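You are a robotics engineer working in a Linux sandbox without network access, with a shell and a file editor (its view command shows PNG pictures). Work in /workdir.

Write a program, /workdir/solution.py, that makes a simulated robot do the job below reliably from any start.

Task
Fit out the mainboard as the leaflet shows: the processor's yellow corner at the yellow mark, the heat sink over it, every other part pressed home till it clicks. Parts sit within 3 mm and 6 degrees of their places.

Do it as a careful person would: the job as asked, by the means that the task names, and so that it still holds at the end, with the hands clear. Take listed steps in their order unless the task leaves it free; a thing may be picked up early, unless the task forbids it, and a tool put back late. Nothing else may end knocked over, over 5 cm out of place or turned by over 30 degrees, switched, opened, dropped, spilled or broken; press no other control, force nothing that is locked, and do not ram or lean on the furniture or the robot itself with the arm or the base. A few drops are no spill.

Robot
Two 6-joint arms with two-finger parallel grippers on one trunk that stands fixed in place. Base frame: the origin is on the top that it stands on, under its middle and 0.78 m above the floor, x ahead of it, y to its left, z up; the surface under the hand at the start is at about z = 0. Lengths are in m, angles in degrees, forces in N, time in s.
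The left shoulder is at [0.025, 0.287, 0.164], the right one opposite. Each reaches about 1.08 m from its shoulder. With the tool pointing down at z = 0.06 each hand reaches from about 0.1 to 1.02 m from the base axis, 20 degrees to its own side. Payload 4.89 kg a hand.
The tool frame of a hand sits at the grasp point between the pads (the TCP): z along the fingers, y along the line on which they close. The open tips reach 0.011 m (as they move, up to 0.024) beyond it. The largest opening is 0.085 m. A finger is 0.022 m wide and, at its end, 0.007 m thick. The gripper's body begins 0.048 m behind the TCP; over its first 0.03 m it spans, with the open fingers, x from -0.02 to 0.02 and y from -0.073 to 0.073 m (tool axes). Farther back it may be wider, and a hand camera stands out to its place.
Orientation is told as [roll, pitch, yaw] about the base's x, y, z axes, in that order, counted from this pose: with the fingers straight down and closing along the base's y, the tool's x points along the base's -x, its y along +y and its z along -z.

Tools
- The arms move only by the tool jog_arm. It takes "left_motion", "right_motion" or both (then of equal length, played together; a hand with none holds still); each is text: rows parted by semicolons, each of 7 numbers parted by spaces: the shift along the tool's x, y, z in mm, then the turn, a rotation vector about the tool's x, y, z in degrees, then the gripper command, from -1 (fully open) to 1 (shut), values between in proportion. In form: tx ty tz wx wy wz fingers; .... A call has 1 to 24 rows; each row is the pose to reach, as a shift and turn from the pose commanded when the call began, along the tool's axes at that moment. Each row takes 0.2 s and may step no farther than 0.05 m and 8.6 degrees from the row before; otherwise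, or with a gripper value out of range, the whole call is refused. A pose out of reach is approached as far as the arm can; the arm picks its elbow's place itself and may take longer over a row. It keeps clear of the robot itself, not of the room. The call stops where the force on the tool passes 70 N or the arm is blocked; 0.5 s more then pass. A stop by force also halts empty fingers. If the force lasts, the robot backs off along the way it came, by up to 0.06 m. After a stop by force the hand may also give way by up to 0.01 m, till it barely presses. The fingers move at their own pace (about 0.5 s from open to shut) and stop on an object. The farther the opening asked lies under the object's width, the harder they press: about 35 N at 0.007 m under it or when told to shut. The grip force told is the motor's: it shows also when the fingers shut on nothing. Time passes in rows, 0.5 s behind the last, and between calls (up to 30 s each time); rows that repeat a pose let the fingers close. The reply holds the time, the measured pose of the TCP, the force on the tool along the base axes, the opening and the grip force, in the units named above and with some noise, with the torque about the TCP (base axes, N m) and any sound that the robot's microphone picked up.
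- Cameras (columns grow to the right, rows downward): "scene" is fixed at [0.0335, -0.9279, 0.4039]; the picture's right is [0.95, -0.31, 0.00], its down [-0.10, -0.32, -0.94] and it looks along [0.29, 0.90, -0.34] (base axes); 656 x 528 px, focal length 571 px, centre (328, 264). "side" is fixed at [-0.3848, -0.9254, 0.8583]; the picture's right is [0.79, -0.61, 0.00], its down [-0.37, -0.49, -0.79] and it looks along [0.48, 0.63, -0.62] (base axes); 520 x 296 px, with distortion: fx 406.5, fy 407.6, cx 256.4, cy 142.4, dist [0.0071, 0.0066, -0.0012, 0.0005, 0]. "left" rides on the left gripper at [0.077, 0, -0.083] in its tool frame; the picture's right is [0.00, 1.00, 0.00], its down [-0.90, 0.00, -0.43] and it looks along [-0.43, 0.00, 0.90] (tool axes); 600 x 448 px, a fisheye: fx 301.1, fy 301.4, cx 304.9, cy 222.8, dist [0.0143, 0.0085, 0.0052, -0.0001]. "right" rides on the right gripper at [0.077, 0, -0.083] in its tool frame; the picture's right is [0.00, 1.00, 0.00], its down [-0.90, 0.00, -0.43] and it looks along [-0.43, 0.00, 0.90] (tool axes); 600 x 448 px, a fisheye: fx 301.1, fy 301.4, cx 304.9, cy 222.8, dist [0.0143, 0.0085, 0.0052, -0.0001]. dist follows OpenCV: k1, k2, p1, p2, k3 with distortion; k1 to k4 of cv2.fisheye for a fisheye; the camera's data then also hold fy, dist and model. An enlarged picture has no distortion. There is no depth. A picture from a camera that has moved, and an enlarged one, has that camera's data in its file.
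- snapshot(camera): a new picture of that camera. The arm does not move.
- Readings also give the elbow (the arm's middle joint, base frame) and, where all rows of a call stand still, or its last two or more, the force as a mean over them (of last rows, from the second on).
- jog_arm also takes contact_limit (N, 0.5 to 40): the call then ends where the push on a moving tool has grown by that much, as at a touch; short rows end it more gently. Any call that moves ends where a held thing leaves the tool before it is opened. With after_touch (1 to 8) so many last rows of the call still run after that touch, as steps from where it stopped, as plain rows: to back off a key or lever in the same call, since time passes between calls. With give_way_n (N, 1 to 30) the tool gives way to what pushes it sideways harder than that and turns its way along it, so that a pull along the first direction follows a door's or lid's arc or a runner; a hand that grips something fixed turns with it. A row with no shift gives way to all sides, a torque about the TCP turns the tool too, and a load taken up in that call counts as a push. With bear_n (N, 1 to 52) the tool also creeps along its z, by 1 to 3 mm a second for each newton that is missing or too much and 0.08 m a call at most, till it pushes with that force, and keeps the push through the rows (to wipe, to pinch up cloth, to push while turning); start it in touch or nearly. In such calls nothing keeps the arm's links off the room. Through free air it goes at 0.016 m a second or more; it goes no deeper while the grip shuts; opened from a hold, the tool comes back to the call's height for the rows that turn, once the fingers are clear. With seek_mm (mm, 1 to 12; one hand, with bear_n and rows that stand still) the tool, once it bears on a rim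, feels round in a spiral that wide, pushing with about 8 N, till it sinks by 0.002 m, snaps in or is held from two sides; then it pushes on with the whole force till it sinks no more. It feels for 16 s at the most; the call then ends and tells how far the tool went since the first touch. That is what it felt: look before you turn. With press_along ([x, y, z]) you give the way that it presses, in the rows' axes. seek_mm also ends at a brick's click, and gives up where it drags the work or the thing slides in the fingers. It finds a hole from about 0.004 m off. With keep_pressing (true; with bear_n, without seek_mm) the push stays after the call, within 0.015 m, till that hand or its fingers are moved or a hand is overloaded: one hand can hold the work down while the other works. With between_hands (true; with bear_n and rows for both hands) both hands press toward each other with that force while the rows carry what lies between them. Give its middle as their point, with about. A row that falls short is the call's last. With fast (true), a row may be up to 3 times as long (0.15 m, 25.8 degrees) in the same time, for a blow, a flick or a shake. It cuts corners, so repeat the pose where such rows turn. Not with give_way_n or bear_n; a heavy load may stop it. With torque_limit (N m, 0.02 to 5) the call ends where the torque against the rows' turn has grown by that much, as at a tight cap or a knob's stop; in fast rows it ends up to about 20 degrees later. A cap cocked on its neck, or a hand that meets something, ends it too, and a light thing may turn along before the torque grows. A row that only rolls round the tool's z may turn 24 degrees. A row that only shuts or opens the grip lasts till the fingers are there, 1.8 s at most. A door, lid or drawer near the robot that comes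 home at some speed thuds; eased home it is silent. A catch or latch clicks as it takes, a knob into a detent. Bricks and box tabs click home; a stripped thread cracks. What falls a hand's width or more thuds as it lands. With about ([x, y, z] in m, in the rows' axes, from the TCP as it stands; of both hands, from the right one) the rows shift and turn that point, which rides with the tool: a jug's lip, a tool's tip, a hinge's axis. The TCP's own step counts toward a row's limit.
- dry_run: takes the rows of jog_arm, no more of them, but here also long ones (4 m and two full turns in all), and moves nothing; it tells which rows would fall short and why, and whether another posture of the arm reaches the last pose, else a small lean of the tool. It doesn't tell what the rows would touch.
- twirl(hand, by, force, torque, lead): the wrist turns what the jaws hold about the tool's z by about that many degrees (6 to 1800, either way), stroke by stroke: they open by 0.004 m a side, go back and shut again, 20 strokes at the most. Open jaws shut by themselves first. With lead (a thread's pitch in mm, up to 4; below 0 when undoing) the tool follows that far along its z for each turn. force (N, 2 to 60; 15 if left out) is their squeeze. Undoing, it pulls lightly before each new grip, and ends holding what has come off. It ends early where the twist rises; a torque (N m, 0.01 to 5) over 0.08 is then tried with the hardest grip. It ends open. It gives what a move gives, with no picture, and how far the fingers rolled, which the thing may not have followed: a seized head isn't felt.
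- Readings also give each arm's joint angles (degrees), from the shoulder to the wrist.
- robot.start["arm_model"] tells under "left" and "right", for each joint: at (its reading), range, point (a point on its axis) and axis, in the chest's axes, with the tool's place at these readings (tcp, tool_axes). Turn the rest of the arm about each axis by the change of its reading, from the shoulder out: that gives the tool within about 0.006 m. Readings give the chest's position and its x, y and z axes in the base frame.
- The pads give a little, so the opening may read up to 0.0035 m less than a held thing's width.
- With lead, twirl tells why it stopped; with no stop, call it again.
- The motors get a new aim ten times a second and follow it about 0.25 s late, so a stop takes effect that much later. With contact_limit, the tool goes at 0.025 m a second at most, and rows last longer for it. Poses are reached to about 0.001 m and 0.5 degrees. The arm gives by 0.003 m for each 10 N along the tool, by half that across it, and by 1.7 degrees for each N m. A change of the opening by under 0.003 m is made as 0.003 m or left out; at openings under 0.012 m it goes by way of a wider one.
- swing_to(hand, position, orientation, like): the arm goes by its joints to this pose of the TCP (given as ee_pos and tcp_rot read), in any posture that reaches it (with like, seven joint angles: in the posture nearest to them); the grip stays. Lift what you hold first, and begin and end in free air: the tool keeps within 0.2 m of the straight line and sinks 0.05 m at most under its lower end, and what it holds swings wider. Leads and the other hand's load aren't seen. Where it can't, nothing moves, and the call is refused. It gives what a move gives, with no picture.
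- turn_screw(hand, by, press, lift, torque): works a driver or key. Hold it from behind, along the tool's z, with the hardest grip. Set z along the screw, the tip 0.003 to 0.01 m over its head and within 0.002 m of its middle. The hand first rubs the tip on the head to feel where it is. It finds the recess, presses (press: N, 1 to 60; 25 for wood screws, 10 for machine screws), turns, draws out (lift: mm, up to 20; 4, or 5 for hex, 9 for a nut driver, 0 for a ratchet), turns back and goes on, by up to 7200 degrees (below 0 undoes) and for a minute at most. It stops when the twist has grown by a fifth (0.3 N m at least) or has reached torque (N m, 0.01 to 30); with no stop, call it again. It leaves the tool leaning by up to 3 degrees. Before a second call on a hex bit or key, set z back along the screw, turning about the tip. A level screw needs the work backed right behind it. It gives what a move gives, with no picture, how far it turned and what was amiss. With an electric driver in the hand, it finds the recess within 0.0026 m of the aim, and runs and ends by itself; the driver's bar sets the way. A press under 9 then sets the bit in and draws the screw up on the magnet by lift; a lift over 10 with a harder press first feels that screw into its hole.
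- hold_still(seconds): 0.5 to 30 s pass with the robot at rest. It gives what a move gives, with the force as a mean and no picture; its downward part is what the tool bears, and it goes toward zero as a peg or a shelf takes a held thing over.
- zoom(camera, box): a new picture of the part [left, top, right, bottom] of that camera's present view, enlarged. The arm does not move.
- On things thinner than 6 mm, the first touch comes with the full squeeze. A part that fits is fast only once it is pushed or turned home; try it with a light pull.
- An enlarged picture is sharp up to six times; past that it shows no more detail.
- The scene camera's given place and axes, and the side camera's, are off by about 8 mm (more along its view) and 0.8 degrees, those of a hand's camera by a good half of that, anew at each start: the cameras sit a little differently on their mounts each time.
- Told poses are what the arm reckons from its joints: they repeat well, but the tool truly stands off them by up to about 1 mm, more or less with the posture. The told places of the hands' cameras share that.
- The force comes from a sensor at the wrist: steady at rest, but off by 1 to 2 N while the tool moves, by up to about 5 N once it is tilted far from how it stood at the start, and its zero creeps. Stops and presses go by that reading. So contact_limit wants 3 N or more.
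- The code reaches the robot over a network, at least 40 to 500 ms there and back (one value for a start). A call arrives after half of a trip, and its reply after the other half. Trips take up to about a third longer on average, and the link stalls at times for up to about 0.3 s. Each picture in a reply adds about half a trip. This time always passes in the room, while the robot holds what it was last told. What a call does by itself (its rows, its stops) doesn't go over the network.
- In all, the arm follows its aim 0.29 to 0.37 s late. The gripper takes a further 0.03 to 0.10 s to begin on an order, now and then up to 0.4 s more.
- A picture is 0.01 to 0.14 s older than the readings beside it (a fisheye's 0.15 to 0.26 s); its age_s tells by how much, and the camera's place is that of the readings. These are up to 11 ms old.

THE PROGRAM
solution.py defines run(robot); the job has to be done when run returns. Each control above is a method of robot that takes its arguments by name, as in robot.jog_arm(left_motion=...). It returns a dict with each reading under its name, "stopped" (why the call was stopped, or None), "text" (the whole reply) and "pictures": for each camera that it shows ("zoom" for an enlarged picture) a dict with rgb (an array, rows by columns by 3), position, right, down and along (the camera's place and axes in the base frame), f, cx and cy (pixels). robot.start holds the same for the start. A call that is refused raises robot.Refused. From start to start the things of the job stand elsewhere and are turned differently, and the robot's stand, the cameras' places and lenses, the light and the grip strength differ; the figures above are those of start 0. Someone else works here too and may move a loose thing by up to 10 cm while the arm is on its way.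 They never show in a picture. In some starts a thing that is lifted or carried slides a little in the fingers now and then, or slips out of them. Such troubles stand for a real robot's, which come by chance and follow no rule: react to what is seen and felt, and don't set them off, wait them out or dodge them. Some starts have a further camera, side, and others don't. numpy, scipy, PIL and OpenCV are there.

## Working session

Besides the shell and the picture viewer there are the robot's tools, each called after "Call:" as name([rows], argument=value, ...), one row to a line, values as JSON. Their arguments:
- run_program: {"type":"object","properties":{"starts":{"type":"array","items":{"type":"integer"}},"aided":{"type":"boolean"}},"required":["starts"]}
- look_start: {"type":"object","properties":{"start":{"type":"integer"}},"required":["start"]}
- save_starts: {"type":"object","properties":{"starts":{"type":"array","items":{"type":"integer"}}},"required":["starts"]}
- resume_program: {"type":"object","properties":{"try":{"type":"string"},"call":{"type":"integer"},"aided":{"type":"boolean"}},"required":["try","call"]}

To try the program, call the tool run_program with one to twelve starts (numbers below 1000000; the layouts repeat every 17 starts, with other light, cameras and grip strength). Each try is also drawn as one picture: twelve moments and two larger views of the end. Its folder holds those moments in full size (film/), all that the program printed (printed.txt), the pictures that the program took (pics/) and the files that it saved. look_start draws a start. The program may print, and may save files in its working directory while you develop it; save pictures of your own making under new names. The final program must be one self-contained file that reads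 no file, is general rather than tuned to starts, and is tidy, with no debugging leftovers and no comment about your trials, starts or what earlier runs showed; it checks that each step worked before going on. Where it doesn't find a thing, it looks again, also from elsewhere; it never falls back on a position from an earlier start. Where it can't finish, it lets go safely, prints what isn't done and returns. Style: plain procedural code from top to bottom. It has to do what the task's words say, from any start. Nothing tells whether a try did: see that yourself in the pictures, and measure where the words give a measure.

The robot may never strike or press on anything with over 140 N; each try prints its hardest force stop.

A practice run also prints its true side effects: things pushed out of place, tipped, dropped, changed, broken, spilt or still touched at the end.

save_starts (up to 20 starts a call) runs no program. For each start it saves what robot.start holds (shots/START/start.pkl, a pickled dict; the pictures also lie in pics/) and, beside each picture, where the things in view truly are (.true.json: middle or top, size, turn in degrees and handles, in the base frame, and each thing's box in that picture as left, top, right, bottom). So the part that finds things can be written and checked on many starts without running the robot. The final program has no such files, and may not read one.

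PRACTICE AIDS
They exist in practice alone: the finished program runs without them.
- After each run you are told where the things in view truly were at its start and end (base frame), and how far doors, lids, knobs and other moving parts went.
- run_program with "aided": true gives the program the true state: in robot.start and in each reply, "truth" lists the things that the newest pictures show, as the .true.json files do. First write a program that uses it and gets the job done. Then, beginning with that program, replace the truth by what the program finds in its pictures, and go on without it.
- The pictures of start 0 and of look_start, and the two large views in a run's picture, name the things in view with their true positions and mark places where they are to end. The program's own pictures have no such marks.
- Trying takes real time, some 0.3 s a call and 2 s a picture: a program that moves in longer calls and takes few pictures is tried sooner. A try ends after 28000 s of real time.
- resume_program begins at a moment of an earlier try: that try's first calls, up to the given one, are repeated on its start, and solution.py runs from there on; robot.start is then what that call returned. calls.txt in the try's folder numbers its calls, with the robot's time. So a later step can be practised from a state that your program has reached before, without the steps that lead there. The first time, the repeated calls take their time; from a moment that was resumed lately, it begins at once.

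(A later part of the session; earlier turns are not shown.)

```bash
cd /workdir && cat fin.py && wc -l src/*.py && ls
```

```text
import glob,re,sys,ast
s=''.join(open(f).read() for f in sorted(glob.glob('/workdir/src/*.py')))
s=re.sub(r'^ *DEBUG\(.*\)\n','',s,flags=re.M)
assert 'DEBUG' not in s
tree=ast.parse(s)
names=[n.id for n in ast.walk(tree) if isinstance(n,ast.Name) and isinstance(n.ctx,ast.Load)]
for n in tree.body:
    for d in [n.name] if isinstance(n,ast.FunctionDef) else [x.id for t in getattr(n,'targets',[]) for x in ast.walk(t) if isinstance(x,ast.Name)] + [a.asname or a.name for a in getattr(n,'names',[])]:
        if d not in names and d!='run': print('unused',d)
    if isinstance(n,ast.FunctionDef):
        st={x.id for x in ast.walk(n) if isinstance(x,ast.Name) and isinstance(x.ctx,ast.Store)}|{a.arg for a in n.args.args}
        ld={x.id for x in ast.walk(n) if isinstance(x,ast.Name) and isinstance(x.ctx,ast.Load)}
        if st-ld-{'_'}: print('unused in',n.name,st-ld-{'_'})
print('long',[i+1 for i,l in enumerate(s.split('\n')) if len(l)>120],'lines',s.count('\n'))
open(sys.argv[1] if len(sys.argv)>1 else '/workdir/solution.py','w').write(s)
   129 src/a_geom.py
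   130 src/b_fit.py
   256 src/c_arm.py
   160 src/d_things.py
   143 src/e_move.py
   107 src/f_look.py
   426 src/g_plan.py
   117 src/h_calib.py
   377 src/h_find.py
   424 src/i_handle.py
   370 src/j_job.py
  2639 total
__pycache__
a1.py
a2.py
a3.py
a4.py
ba.py
bak
base.py
cache.pk
cal_left_1.npy
cal_right_1.npy
cases.pk
cl.sh
dbg.py
dev.py
drop.py
e1.py
e2.py
e3.py
e4.py
e5.py
e6.py
e7.py
ed.py
ev.py
ev0.txt
ev1.txt
ev2.txt
ev3.txt
ev4.txt
ev5.txt
ev6.txt
ev7.txt
fin.py
g.png
g1.png
grid.py
hard.txt
lib.py
log.txt
m1.py
m2.py
m3.py
meas.py
mk.sh
mkcache.py
mock.py
mock_out.txt
mont.py
noroute.pk
p1.py
par.sh
ph.py
pics
probe2.pk
probe3.pk
q1.py
q10.py
q11.py
q12.py
q13.py
q2.py
q3.py
q4.py
q5.py
q6.py
q7.py
q8.py
q9.py
runs
s1.py
shots
show.sh
solution.py
src
st1.py
start0
sumlog.py
sweep.py
t1.py
t10.py
t11.py
t12.py
t13.py
t14.py
t15.py
t16.py
t2.py
t20.py
t21.py
t22.py
t23.py
t24.py
t25.py
t26.py
t27.py
t28.py
t29.py
t3.py
t30.py
t31.py
t33.py
t34.py
t35.py
t36.py
t37.py
t38.py
t4.py
t5.py
t6.py
t7.py
t8.py
t9.py
v
w1.py
w2.py
w3.py
wrap.py
x1.py
x2.py
x3.py
x4.py
x5.py
x6.py
x_common.py
xcache.py
xdrop.py
```

```bash
cd /workdir && python3 fin.py && sed -n 1,520p solution.py
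```

```text
long [] lines 2593
"""Fits out the mainboard as its leaflet shows.

Lengths are in mm, angles in degrees, poses are 4 x 4 matrices in the base frame.
"""
from functools import cache
from itertools import product, takewhile

import cv2
import numpy as np
from scipy.optimize import least_squares
from scipy.spatial import ConvexHull, cKDTree
from scipy.spatial.transform import Rotation

# ---------------------------------------------------------------- poses

EX, EY, EZ = np.eye(3)


def unit(v):
    v = np.asarray(v, float)
    return v / (np.linalg.norm(v, axis=-1, keepdims=True) + 1e-12)


def shift(x=0.0, y=0.0, z=0.0):
    pose = np.eye(4)
    pose[:3, 3] = x, y, z
    return pose


def turn(axis, degrees):
    pose = np.eye(4)
    pose[:3, :3] = Rotation.from_rotvec(unit(axis) * degrees, degrees=True).as_matrix()
    return pose


def frame(origin, x_axis, z_axis):
    """The pose with this z axis, and its x axis as near to the given one as can be."""
    z = unit(z_axis)
    x = unit(x_axis - z * (z @ x_axis))
    pose = shift(*origin)
    pose[:3, :3] = np.column_stack([x, np.cross(z, x), z])
    return pose


def inverse(pose):
    back = np.eye(4)
    back[:3, :3] = pose[:3, :3].T
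    back[:3, 3] = -pose[:3, :3].T @ pose[:3, 3]
    return back


def apply(pose, points):
    return np.asarray(points, float) @ pose[:3, :3].T + pose[:3, 3]


def from_step(step):
    """The pose for a shift (mm) and a rotation vector (degrees)."""
    pose = shift(*step[:3])
    pose[:3, :3] = Rotation.from_rotvec(step[3:], degrees=True).as_matrix()
    return pose


def to_step(pose):
    return np.r_[pose[:3, 3], Rotation.from_matrix(pose[:3, :3]).as_rotvec(degrees=True)]


def angle_between(a, b):
    return np.degrees(np.arccos(np.clip(unit(a) @ unit(b), -1, 1)))


def heading(v):
    return np.degrees(np.arctan2(v[1], v[0]))


# ---------------------------------------------------------------- shapes made of convex pieces


def box(x0, x1, y0, y1, z0, z1):
    return np.array([[x, y, z] for x in (x0, x1) for y in (y0, y1) for z in (z0, z1)], float)


def block(x, y, length, width, z0, z1):
    return box(x - length / 2, x + length / 2, y - width / 2, y + width / 2, z0, z1)


def cone(r0, r1, z0, z1, x=0.0, y=0.0, sides=24):
    a = np.arange(sides) * 2 * np.pi / sides
    return np.vstack([np.c_[x + r * np.cos(a), y + r * np.sin(a), np.full(sides, z)] for r, z in ((r0, z0), (r1, z1))])


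def prism(outline, z0, z1):
    return np.array([[x, y, z] for x, y in outline for z in (z0, z1)], float)


def make_shape(pieces, spacing=1.0):
    """Lists each convex piece's planes, and points along its edges with the normals of the two faces there."""
    planes, rows = [], []
    for piece in pieces:
        hull = ConvexHull(piece)
        planes.append(np.unique(hull.equations.round(5), axis=0))
        for a, neighbours in enumerate(hull.neighbors):
            for k, b in enumerate(neighbours):
                n1, n2 = hull.equations[a, :3], hull.equations[b, :3]
                if b > a and n1 @ n2 < 0.9999:
                    start, stop = piece[np.delete(hull.simplices[a], k)]
                    count, along = max(1, round(np.linalg.norm(stop - start) / spacing)), unit(stop - start)
                    rows += [[start + (n + 0.5) / count * (stop - start), along, n1, n2] for n in range(count)]
    points, along, n1, n2 = (np.array(column) for column in zip(*rows))
    return dict(pieces=pieces, corners=np.vstack(pieces), planes=planes, points=points, along=along, n1=n1, n2=n2)


def entry_depth(planes, origins, rays):
    """How far along each ray it enters a convex piece; infinite where it misses."""
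    slope = rays @ planes[:, :3].T
    height = origins @ planes[:, :3].T + planes[:, 3]
    t = -height / np.where(np.abs(slope) < 1e-9, 1e-9, slope)
    enter = np.where(slope < 0, t, -np.inf).max(axis=1)
    leave = np.where(slope > -1e-9, t, np.inf).min(axis=1)
    return np.where((enter < leave) & (leave > 0), enter, np.inf)


def hidden(shape, pose, points, eye):
    """Which of these points the shape hides from the eye."""
    back = inverse(pose)
    points, eye = apply(back, points), apply(back, eye)
    blocked = np.zeros(len(points), bool)
    for planes in shape["planes"]:
        blocked |= entry_depth(planes, points, eye - points) < 1
    return blocked


# ---------------------------------------------------------------- pictures and fitting shapes to them


def project(view, points):
    q = apply(inverse(view["pose"]), points)
    flat = q[..., :2] / np.maximum(q[..., 2:], 1e-6)
    if "dist" in view:
        r = np.hypot(q[..., 0], q[..., 1])[..., None] + 1e-9
        theta = np.arctan2(r, q[..., 2:])
        flat = q[..., :2] / r * theta * np.polyval([*view["dist"][::-1], 1], theta ** 2)
    return flat * view["f"] + view["centre"]


def rays(view, pixels):
    """Directions, in the base frame, of the rays through these pixels of an enlarged picture."""
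    flat = (np.asarray(pixels, float) - view["centre"]) / view["f"]
    return unit(np.concatenate([flat, np.ones(flat.shape[:-1] + (1,))], axis=-1)) @ view["pose"][:3, :3].T


def on_level(view, pixels, z):
    eye, ray = view["pose"][:3, 3], rays(view, pixels)
    return eye + ray * (z - eye[2]) / ray[..., 2:]


def in_picture(view, pixels, margin=3):
    rows, columns = view["rgb"].shape[:2]
    return (pixels >= margin).all(axis=-1) & (pixels[..., 0] < columns - margin) & (pixels[..., 1] < rows - margin)


def sample(image, pixels):
    grid = pixels.reshape(pixels.shape[0], -1, 2).astype(np.float32)
    values = cv2.remap(image, grid, None, cv2.INTER_LINEAR, borderMode=cv2.BORDER_REPLICATE)
    return values.reshape(pixels.shape[:-1] + image.shape[2:])


def edge_image(view):
    """The picture on a scale on which edges between dark faces count too."""
    if "edges" not in view:
        view["edges"] = np.sqrt(cv2.GaussianBlur(view["rgb"].astype(np.float32), (0, 0), 0.9) + 8)
    return view["edges"]


def visible_edges(shape, pose, view):
    """Numbers of the shape's edge points that this picture shows."""
    eye = view["pose"][:3, 3]
    to_eye = unit(apply(inverse(pose), eye) - shape["points"])
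    facing1, facing2 = (np.sum(shape[n] * to_eye, axis=1) for n in ("n1", "n2"))
    crease = (np.sum(shape["n1"] * shape["n2"], axis=1) < 0.8) & (facing1 > 0) & (facing2 > 0) & ("outline" not in view)
    chosen = np.flatnonzero((crease | (facing1 * facing2 < 0))
                            & (np.abs(np.sum(shape["along"] * to_eye, axis=1)) < 0.97))
    chosen = chosen[in_picture(view, project(view, apply(pose, shape["points"][chosen])))]
    lifted = apply(pose, shape["points"][chosen] + 0.06 * unit(shape["n1"] + shape["n2"])[chosen])
    return chosen[~(hidden(shape, pose, lifted, eye) | behind(view["covers"], lifted, eye))]


def edges_on(shape, pose, view):
    """The edges that this picture shows on a shape, lettering and all, as a shape in the same frame."""
    image, back = edge_image(view), inverse(pose)
    pixels = np.argwhere(cv2.Canny((15 * image).astype(np.uint8), 14, 24, L2gradient=True))[::3]
    slope = np.sum((cv2.Sobel(image, -1, 1, 0) + 1j * cv2.Sobel(image, -1, 0, 1))[*pixels.T] ** 2, axis=1)
    along = np.c_[-np.sin(np.angle(slope) / 2), np.cos(np.angle(slope) / 2)]
    eye = apply(back, view["pose"][:3, 3])
    ways, beside = (rays(view, pixels[:, ::-1] + s * along) @ pose[:3, :3] for s in (0, 1))
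    depth = np.min([entry_depth(planes - [0, 0, 0, 0.7], eye, ways) for planes in shape["planes"]], axis=0)
    chosen = np.flatnonzero(depth < np.inf)
    points = eye + ways[chosen] * depth[chosen, None]
    shown = ~behind(grown(view["covers"], 1), apply(pose, points), view["pose"][:3, 3])
    chosen = chosen[shown]
    return dict(points=points[shown], along=unit(beside - ways)[chosen], n1=-ways[chosen], n2=ways[chosen], planes=[])


def match_edges(shape, pose, view, chosen, reach):
    """Looks across each edge point, as far as reach, for the picture's edge.

    Gives the normal of the plane through the eye and the edge found, and how clear that edge is (0 to 1).
    """
    points = apply(pose, shape["points"][chosen])
    at = project(view, points)
    along = unit(project(view, points + 0.1 * shape["along"][chosen] @ pose[:3, :3].T) - at)
    across = np.c_[-along[:, 1], along[:, 0]]
    span = max(2.5, reach * view["f"] / np.median(np.linalg.norm(points - view["pose"][:3, 3], axis=1)))
    offsets = np.arange(-np.ceil(span) - 2, np.ceil(span) + 3)
    line = at[:, None] + offsets[:, None] * across[:, None]
    profile = sum(sample(edge_image(view), line + s * along[:, None]) for s in (-2, 0, 2)) / 3
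    slope = np.linalg.norm(profile[:, 2:] - profile[:, :-2], axis=2) / 2
    before, middle, after = slope[:, :-2], slope[:, 1:-1], slope[:, 2:]
    clear = np.where((middle >= before) & (middle > after), middle ** 2 / (middle ** 2 + 0.2 ** 2), 0)
    best = np.argmax(clear * np.exp(-(offsets[2:-2] / span) ** 2), axis=1)
    before, middle, after, clear = (a[np.arange(len(best)), best] for a in (before, middle, after, clear))
    fraction = np.clip(np.nan_to_num((before - after) / (2 * (before - 2 * middle + after) - 1e-9)), -0.5, 0.5)
    found = at + (offsets[2:-2][best] + fraction)[:, None] * across
    return unit(np.cross(rays(view, found), rays(view, found + along))), clear


def fit_edges(shape, pose, views, slack, reaches=(2.0, 1.2, 0.7, 0.5), axes=None):
    """Moves the shape till its edges lie on the pictures' edges.

    slack tells how far it may well be off: three shifts and three turns about the given axes (else its own).
    Gives the pose, and the share of its edges that the pictures bear out; those of a rare direction count for more.
    """
    axes = pose if axes is None else axes
    moved, score = np.zeros(6), 0.0
    stiffness = np.diag(1 / np.maximum(np.array(slack, float), 1e-3) ** 2)
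    for reach in reaches:
        seen = []
        for view in views:
            chosen = visible_edges(shape, pose, view)
            if len(chosen) > 3:
                seen.append((chosen, *match_edges(shape, pose, view, chosen, reach),
                             np.tile(view["pose"][:3, 3], (len(chosen), 1))))
        if not seen:
            return pose, 0.0
        chosen, normals, clear, eyes = (np.concatenate(column) for column in zip(*seen))
        way = np.abs(shape["along"][chosen]).argmax(axis=1)
        say = 1 / (np.bincount(way)[way] + 0.15 * len(way))
        say = clear * say / say.sum()
        for _ in range(5):
            points = apply(pose, shape["points"][chosen])
            miss = np.sum(normals * (points - eyes), axis=1)
            weight = say / (1 + (miss / (0.4 * reach)) ** 2) ** 2 * 300 * len(seen)
            local = normals @ axes[:3, :3]
            slopes = np.c_[local, np.radians(np.cross(apply(inverse(axes), points), local))]
            step = -np.linalg.solve(slopes.T @ (slopes * weight[:, None]) + stiffness,
                                    slopes.T @ (weight * miss) + stiffness @ moved)
            pose = axes @ from_step(step) @ inverse(axes) @ pose
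            moved += step
        score = say @ np.exp(-(miss / (0.7 * reach)) ** 2)
    return pose, score


# ---------------------------------------------------------------- solids, to keep things clear of each other
# A solid is a box, rounded out by a radius, in one row: middle, three axes, half sizes, radius.


def solid(x0, x1, y0, y1, z0, z1, radius=0.0):
    low, high = np.array([x0, y0, z0], float), np.array([x1, y1, z1], float)
    return np.r_[(low + high) / 2, np.eye(3).ravel(), np.abs(high - low) / 2, radius]


def post(x, y, length, width, top, foot=0.0):
    return solid(x - length / 2, x + length / 2, y - width / 2, y + width / 2, foot, top)


def rod(a, b, radius):
    axes = frame(a, np.array([0.6, 0.7, 0.4]), b - a)[:3, :3].T
    return np.r_[(a + b) / 2, axes.ravel(), 0, 0, np.linalg.norm(b - a) / 2, radius]


def carried(pose, solids):
    solids = np.array(solids, float).reshape(-1, 16)
    solids[:, :3] = apply(pose, solids[:, :3])
    solids[:, 3:12] = (solids[:, 3:12].reshape(-1, 3, 3) @ pose[:3, :3].T).reshape(-1, 9)
    return solids


def grown(solids, by):
    return solids + by * np.eye(16)[15]


def extents(solids):
    """How far each solid reaches from its middle along x, y and z."""
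    return np.einsum("nij,ni->nj", np.abs(solids[:, 3:12].reshape(-1, 3, 3)), solids[:, 12:15]) + solids[:, 15:]


def gap(first, second, enough=30.0):
    """The least distance between two sets of solids (rather too small than too large), up to enough."""
    apart = second[None, :, :3] - first[:, None, :3]
    i, j = np.nonzero((np.abs(apart) - extents(first)[:, None] - extents(second)[None] < enough).all(axis=2))
    if len(i) == 0:
        return enough
    a, b, apart = first[i], second[j], apart[i, j]
    axes_a, axes_b = a[:, 3:12].reshape(-1, 3, 3), b[:, 3:12].reshape(-1, 3, 3)
    own = np.concatenate([axes_a, axes_b], axis=1)
    lines = np.concatenate([own, np.cross(axes_a[:, :, None], axes_b[:, None]).reshape(-1, 9, 3), apart[:, None],
                            apart[:, None] - own * (own @ apart[:, :, None])], axis=1)
    lines = unit(lines + 1e-7)
    widths = np.abs(lines @ own.transpose(0, 2, 1)) @ np.c_[a[:, 12:15], b[:, 12:15]][:, :, None]
    spaces = (np.abs(lines @ apart[:, :, None]) - widths)[:, :, 0].max(axis=1) - a[:, 15] - b[:, 15]
    return min(enough, spaces.min())


def behind(solids, points, eye):
    """Which of these points the solids hide from the eye."""
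    if len(solids) == 0 or len(points) == 0:
        return np.zeros(len(points), bool)
    sight = rod(eye, points.mean(axis=0), np.linalg.norm(points - points.mean(axis=0), axis=1).max())
    along = np.clip((solids[:, :3] - sight[:3]) @ sight[9:12], -sight[14], sight[14])
    aside = np.linalg.norm(solids[:, :3] - sight[:3] - along[:, None] * sight[9:12], axis=1)
    solids = solids[aside < np.linalg.norm(solids[:, 12:], axis=1) * 1.5 + sight[15]]
    axes, half = solids[:, 3:12].reshape(-1, 3, 3), np.maximum(solids[:, 12:15] + 0.85 * solids[:, 15:] - 0.4, 0)
    origin = np.einsum("nij,nj->ni", axes, eye - solids[:, :3])
    way = ((points - eye) @ axes.reshape(-1, 3).T).reshape(len(points), -1, 3) + 1e-9
    middle, spread = -origin / way, half / np.abs(way)
    enter, leave = (middle - spread).max(axis=2), (middle + spread).min(axis=2)
    return ((enter < leave) & (enter > 0) & (enter < 1)).any(axis=1)


# ---------------------------------------------------------------- the arms

HANDS = ("right", "left")
OTHER = dict(left="right", right="left")
MIRROR = dict(right=np.eye(4), left=np.diag([1.0, -1, 1, 1]))
SHOULDER = np.array([60.0, -420, 164])  # of the right arm; the left one is its mirror image
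UPPER_ARM, FOREARM, WRIST_OFFSET, WRIST, TOOL_LENGTH = 426.2, 392.0, 134.0, 100.0, 242.1
JOINT_RANGE = np.array([[-165, 165], [-90, 107], [12, 158], [-60, 265], [22, 158], [-173, 173]])
DOWN = turn(EY, 180)
WIDEST = 85.0


def joints_for(hand, tool):
    """The joint angles for this pose of the tool, or None where it is out of reach."""
    tool = MIRROR[hand] @ tool
    x, z = tool[:3, 0], tool[:3, 2]
    wrist = tool[:3, 3] - TOOL_LENGTH * z - SHOULDER
    radius = np.hypot(wrist[0], wrist[1])
    if radius < WRIST_OFFSET + 25:
        return None
    q1 = np.arctan2(wrist[1], wrist[0]) - np.arcsin(WRIST_OFFSET / radius)
    out, side = np.array([np.cos(q1), np.sin(q1), 0]), np.array([-np.sin(q1), np.cos(q1), 0])
    back = unit(np.cross(side, z))
    ahead, up = (wrist + WRIST * back) @ out, (wrist + WRIST * back)[2]
    bend = (ahead ** 2 + up ** 2 - UPPER_ARM ** 2 - FOREARM ** 2) / (2 * UPPER_ARM * FOREARM)
    if abs(bend) > 1:
        return None
    q3 = np.arccos(bend)
    q2 = np.arctan2(ahead, up) - np.arctan2(FOREARM * np.sin(q3), UPPER_ARM + FOREARM * bend)
    q = np.degrees([q1, q2, q3, q2 + q3 + np.arctan2(-back[2], -back @ out), np.arccos(np.clip(side @ z, -1, 1)),
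                    np.arctan2(np.cross(back, x) @ z, back @ x)])
    q[0] = (q[0] + 180) % 360 - 180
    return q if (q > JOINT_RANGE[:, 0]).all() and (q < JOINT_RANGE[:, 1]).all() else None


def arm_at(hand, q):
    """The tool's pose at these joint angles, and the links as solids, from the shoulder outward."""
    q1, q2, q3, q4, q5, q6 = np.radians(q)
    out, side = np.array([np.cos(q1), np.sin(q1), 0]), np.array([-np.sin(q1), np.cos(q1), 0])
    elbow = SHOULDER + UPPER_ARM * (np.sin(q2) * out + np.cos(q2) * EZ)
    joint = elbow + FOREARM * (np.sin(q2 + q3) * out + np.cos(q2 + q3) * EZ)
    back = -np.cos(q4 - q2 - q3) * out - np.sin(q4 - q2 - q3) * EZ
    wrist = joint + WRIST_OFFSET * side - WRIST * back
    z = np.cos(q5) * side + np.sin(q5) * np.cross(back, side)
    x = np.cos(q6) * back + np.sin(q6) * np.cross(z, back)
    flip = np.diag(MIRROR[hand])[:3]
    links = [(SHOULDER, SHOULDER + 160 * side, 62), (SHOULDER + 138 * side, elbow + 138 * side, 52),
             (elbow, elbow + 160 * side, 62), (elbow, joint, 45),
             (joint - 15 * side, joint + WRIST_OFFSET * side, 44), (wrist + 125 * back, wrist, 44),
             (wrist - 25 * z, wrist + 70 * z, 44)]
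    return (frame(flip * (wrist + TOOL_LENGTH * z), flip * x, flip * z),
            np.array([rod(flip * a, flip * b, radius) for a, b, radius in links]))


def tip_ahead(opening):
    """How far the finger tips reach beyond the TCP."""
    return np.sqrt(57.15 ** 2 - (opening / 2 - 6) ** 2) - 33.15


@cache
def finger_solids(narrow, wide):
    """The room that the fingers take, in the tool's frame, while they go from one opening to the other."""
    inner, outer, tip, root = narrow / 2, wide / 2, tip_ahead(narrow), tip_ahead(wide) - 37
    solids = []
    for side in (-1, 1):
        solids += [solid(-half, half, side * inner, side * (outer + thick), back, front) for half, thick, back, front in
                   ((11, 6.5, root, tip), (7.3, 13, root, tip - 5), (17, 31, root - 20, tip - 37))]
        joint = np.array([0, side * (outer + 24), root - 10])
        link = np.array([0, side * (52 + wide / 7), -64 - wide / 4]) - joint
        solids += [*carried(frame(joint, EX, link), solid(-17, 17, -10, 10, 0, np.linalg.norm(link) + 9))]
    return np.array(solids)


HAND_BODY = np.array([solid(-21, 21, -46, 46, -92, -48), solid(-30, 30, -34, 34, -135, -85, 10),
                      solid(-56, -35, -25, 25, -120, -82), solid(38, 92, -20, 20, -122, -84, 4)])
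FOOT = np.array([rod(SHOULDER * [1, s, 0], SHOULDER * [1, s, z], radius)
                 for s in (-1, 1) for z, radius in ((0.05, 78), (1.1, 63))])

OWN_ROOM = 10.0  # how far the robot keeps from itself, at the least

# ---------------------------------------------------------------- talking to the robot

now = dict(clicks=0)  # the robot, its newest reply, the hand at work, and how many clicks have been heard
commanded = {}  # by hand: the pose last commanded, and how many readings bear it out
opening_asked = dict(left=WIDEST, right=WIDEST)
held = dict(left=None, right=None)  # a thing's name, and its pose in the tool's frame
grip_width, grip_edges = {}, {}  # by hand: the opening on the thing held, and the edges that it showed then
link_room = np.array([[14.0], [36], [30], [22], [18]])  # how far the links keep from things, from the elbow outward
riders = {}  # by name: the pose in the tool's frame of a thing that is stuck to the one held


def tool_of(hand):
    pose = shift(*np.array(now["reply"][hand + "_ee_pos"]) * 1000)
    pose[:3, :3] = Rotation.from_euler("xyz", now["reply"][hand + "_tcp_rot"], degrees=True).as_matrix()
    return pose @ DOWN


def joints_of(hand):
    return np.delete(np.array(now["reply"][hand + "_joint angles"], float), 2)


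def opening_of(hand):
    return now["reply"][hand + "_width"] * 1000


def call(control, **arguments):
    """Uses one of the robot's controls, and counts the clicks that it hears. A pop is a click undone."""
    reply = getattr(now["robot"], control)(**arguments)
    sounds = " ".join(text for text in reply["text"].splitlines() if text.startswith("heard"))
    now["clicks"] += sounds.count("snap") - sounds.count("pop")
    return reply


def rows_text(hand, poses):
    """The rows for these poses. Their turns run on past half a circle without a jump."""
    rows, last = [], np.zeros(3)
    for pose in poses:
        step = to_step(inverse(aim_of(hand)) @ pose)
        last = step[3:] - 360 * unit(step[3:]) * (np.linalg.norm(step[3:] - last) > 180)
        rows.append([*step[:3], *last, np.clip(1 - 2 * opening_asked[hand] / WIDEST, -1, 1)])
    return {hand + "_motion": "; ".join(" ".join(f"{number:.3f}" for number in row) for row in rows)}


def robot_agrees(hand, poses):
    """Asks the robot whether it would follow this path to its end."""
    some = [poses[n] for n in np.unique(np.linspace(0, len(poses) - 1, 24).round().astype(int))]
    try:
        return "fall short" not in call("dry_run", **rows_text(hand, some))["text"]
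    except now["robot"].Refused:
        return True


def jog(hand, poses, opening=None, **options):
    """Leads the tool through these poses, a row each. Gives why it was stopped, or None.

    Rows count from the commanded pose. That isn't told, so it is reckoned along and drawn toward the readings.
    After a load on the arm it may be well off; a plain move that misses by a little is then made good.
    """
    if opening is not None:
        opening_asked[hand] = opening
    may_mend = not options
    while poses:
        aim, readings = commanded.get(hand, (tool_of(hand), 1))
        steps = [to_step(inverse(aim) @ pose) for pose in poses[:24]]
        steps = steps[:next((n for n, step in enumerate(steps) if np.linalg.norm(step[3:]) > 160), 24)]
        try:
            now["reply"] = call("jog_arm", **rows_text(hand, poses[:len(steps)]), **options)
        except now["robot"].Refused as refusal:
            return str(refusal)
        aim, poses = poses[len(steps) - 1], poses[len(steps):]
        miss = to_step(inverse(aim) @ tool_of(hand))
        if now["reply"]["stopped"] or "bear_n" in options or np.abs(miss).max() > 2:
            commanded[hand] = tool_of(hand), 1
        elif np.abs(steps).max() > 1:
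            commanded[hand] = between(aim, tool_of(hand), 1 / (readings + 1)), min(readings + 1, 4)
        missed_by = max(np.linalg.norm(miss[:3]), 2 * np.linalg.norm(miss[3:]))
        if "blocked" in (now["reply"]["stopped"] or ""):
            link_room[:] += 15
        may_mend = may_mend and np.linalg.norm(now["reply"][hand + "_wrist_force"]) < 10
        if now["reply"]["stopped"] or missed_by > (25 if may_mend else 6):
            return now["reply"]["stopped"] or "fell short"
        if missed_by > 6:
            poses, may_mend = line(tool_of(hand), aim, 15) + poses, False
    return None


def aim_of(hand):
    return commanded.get(hand, (tool_of(hand), 1))[0]


def between(start, goal, share):
    return start @ from_step(to_step(inverse(start) @ goal) * share)


def line(start, goal, stride=40.0):
    step = to_step(inverse(start) @ goal)
    count = int(max(np.linalg.norm(step[:3]) / stride, np.linalg.norm(step[3:]) / 7)) + 1
    return [between(start, goal, (n + 1) / count) for n in range(count)]


def slide(hand, goal, stride=20.0, **options):
    return jog(hand, line(aim_of(hand), goal, stride), **options)


def set_fingers(hand, opening):
    return jog(hand, [aim_of(hand)], opening)


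# ---------------------------------------------------------------- what the things look like
# A part's frame has its origin in the middle of what it rests on when it is fitted, and z up.
# The board's frame has its origin on the bench under the processor's socket, x toward the regulators' seats.
```

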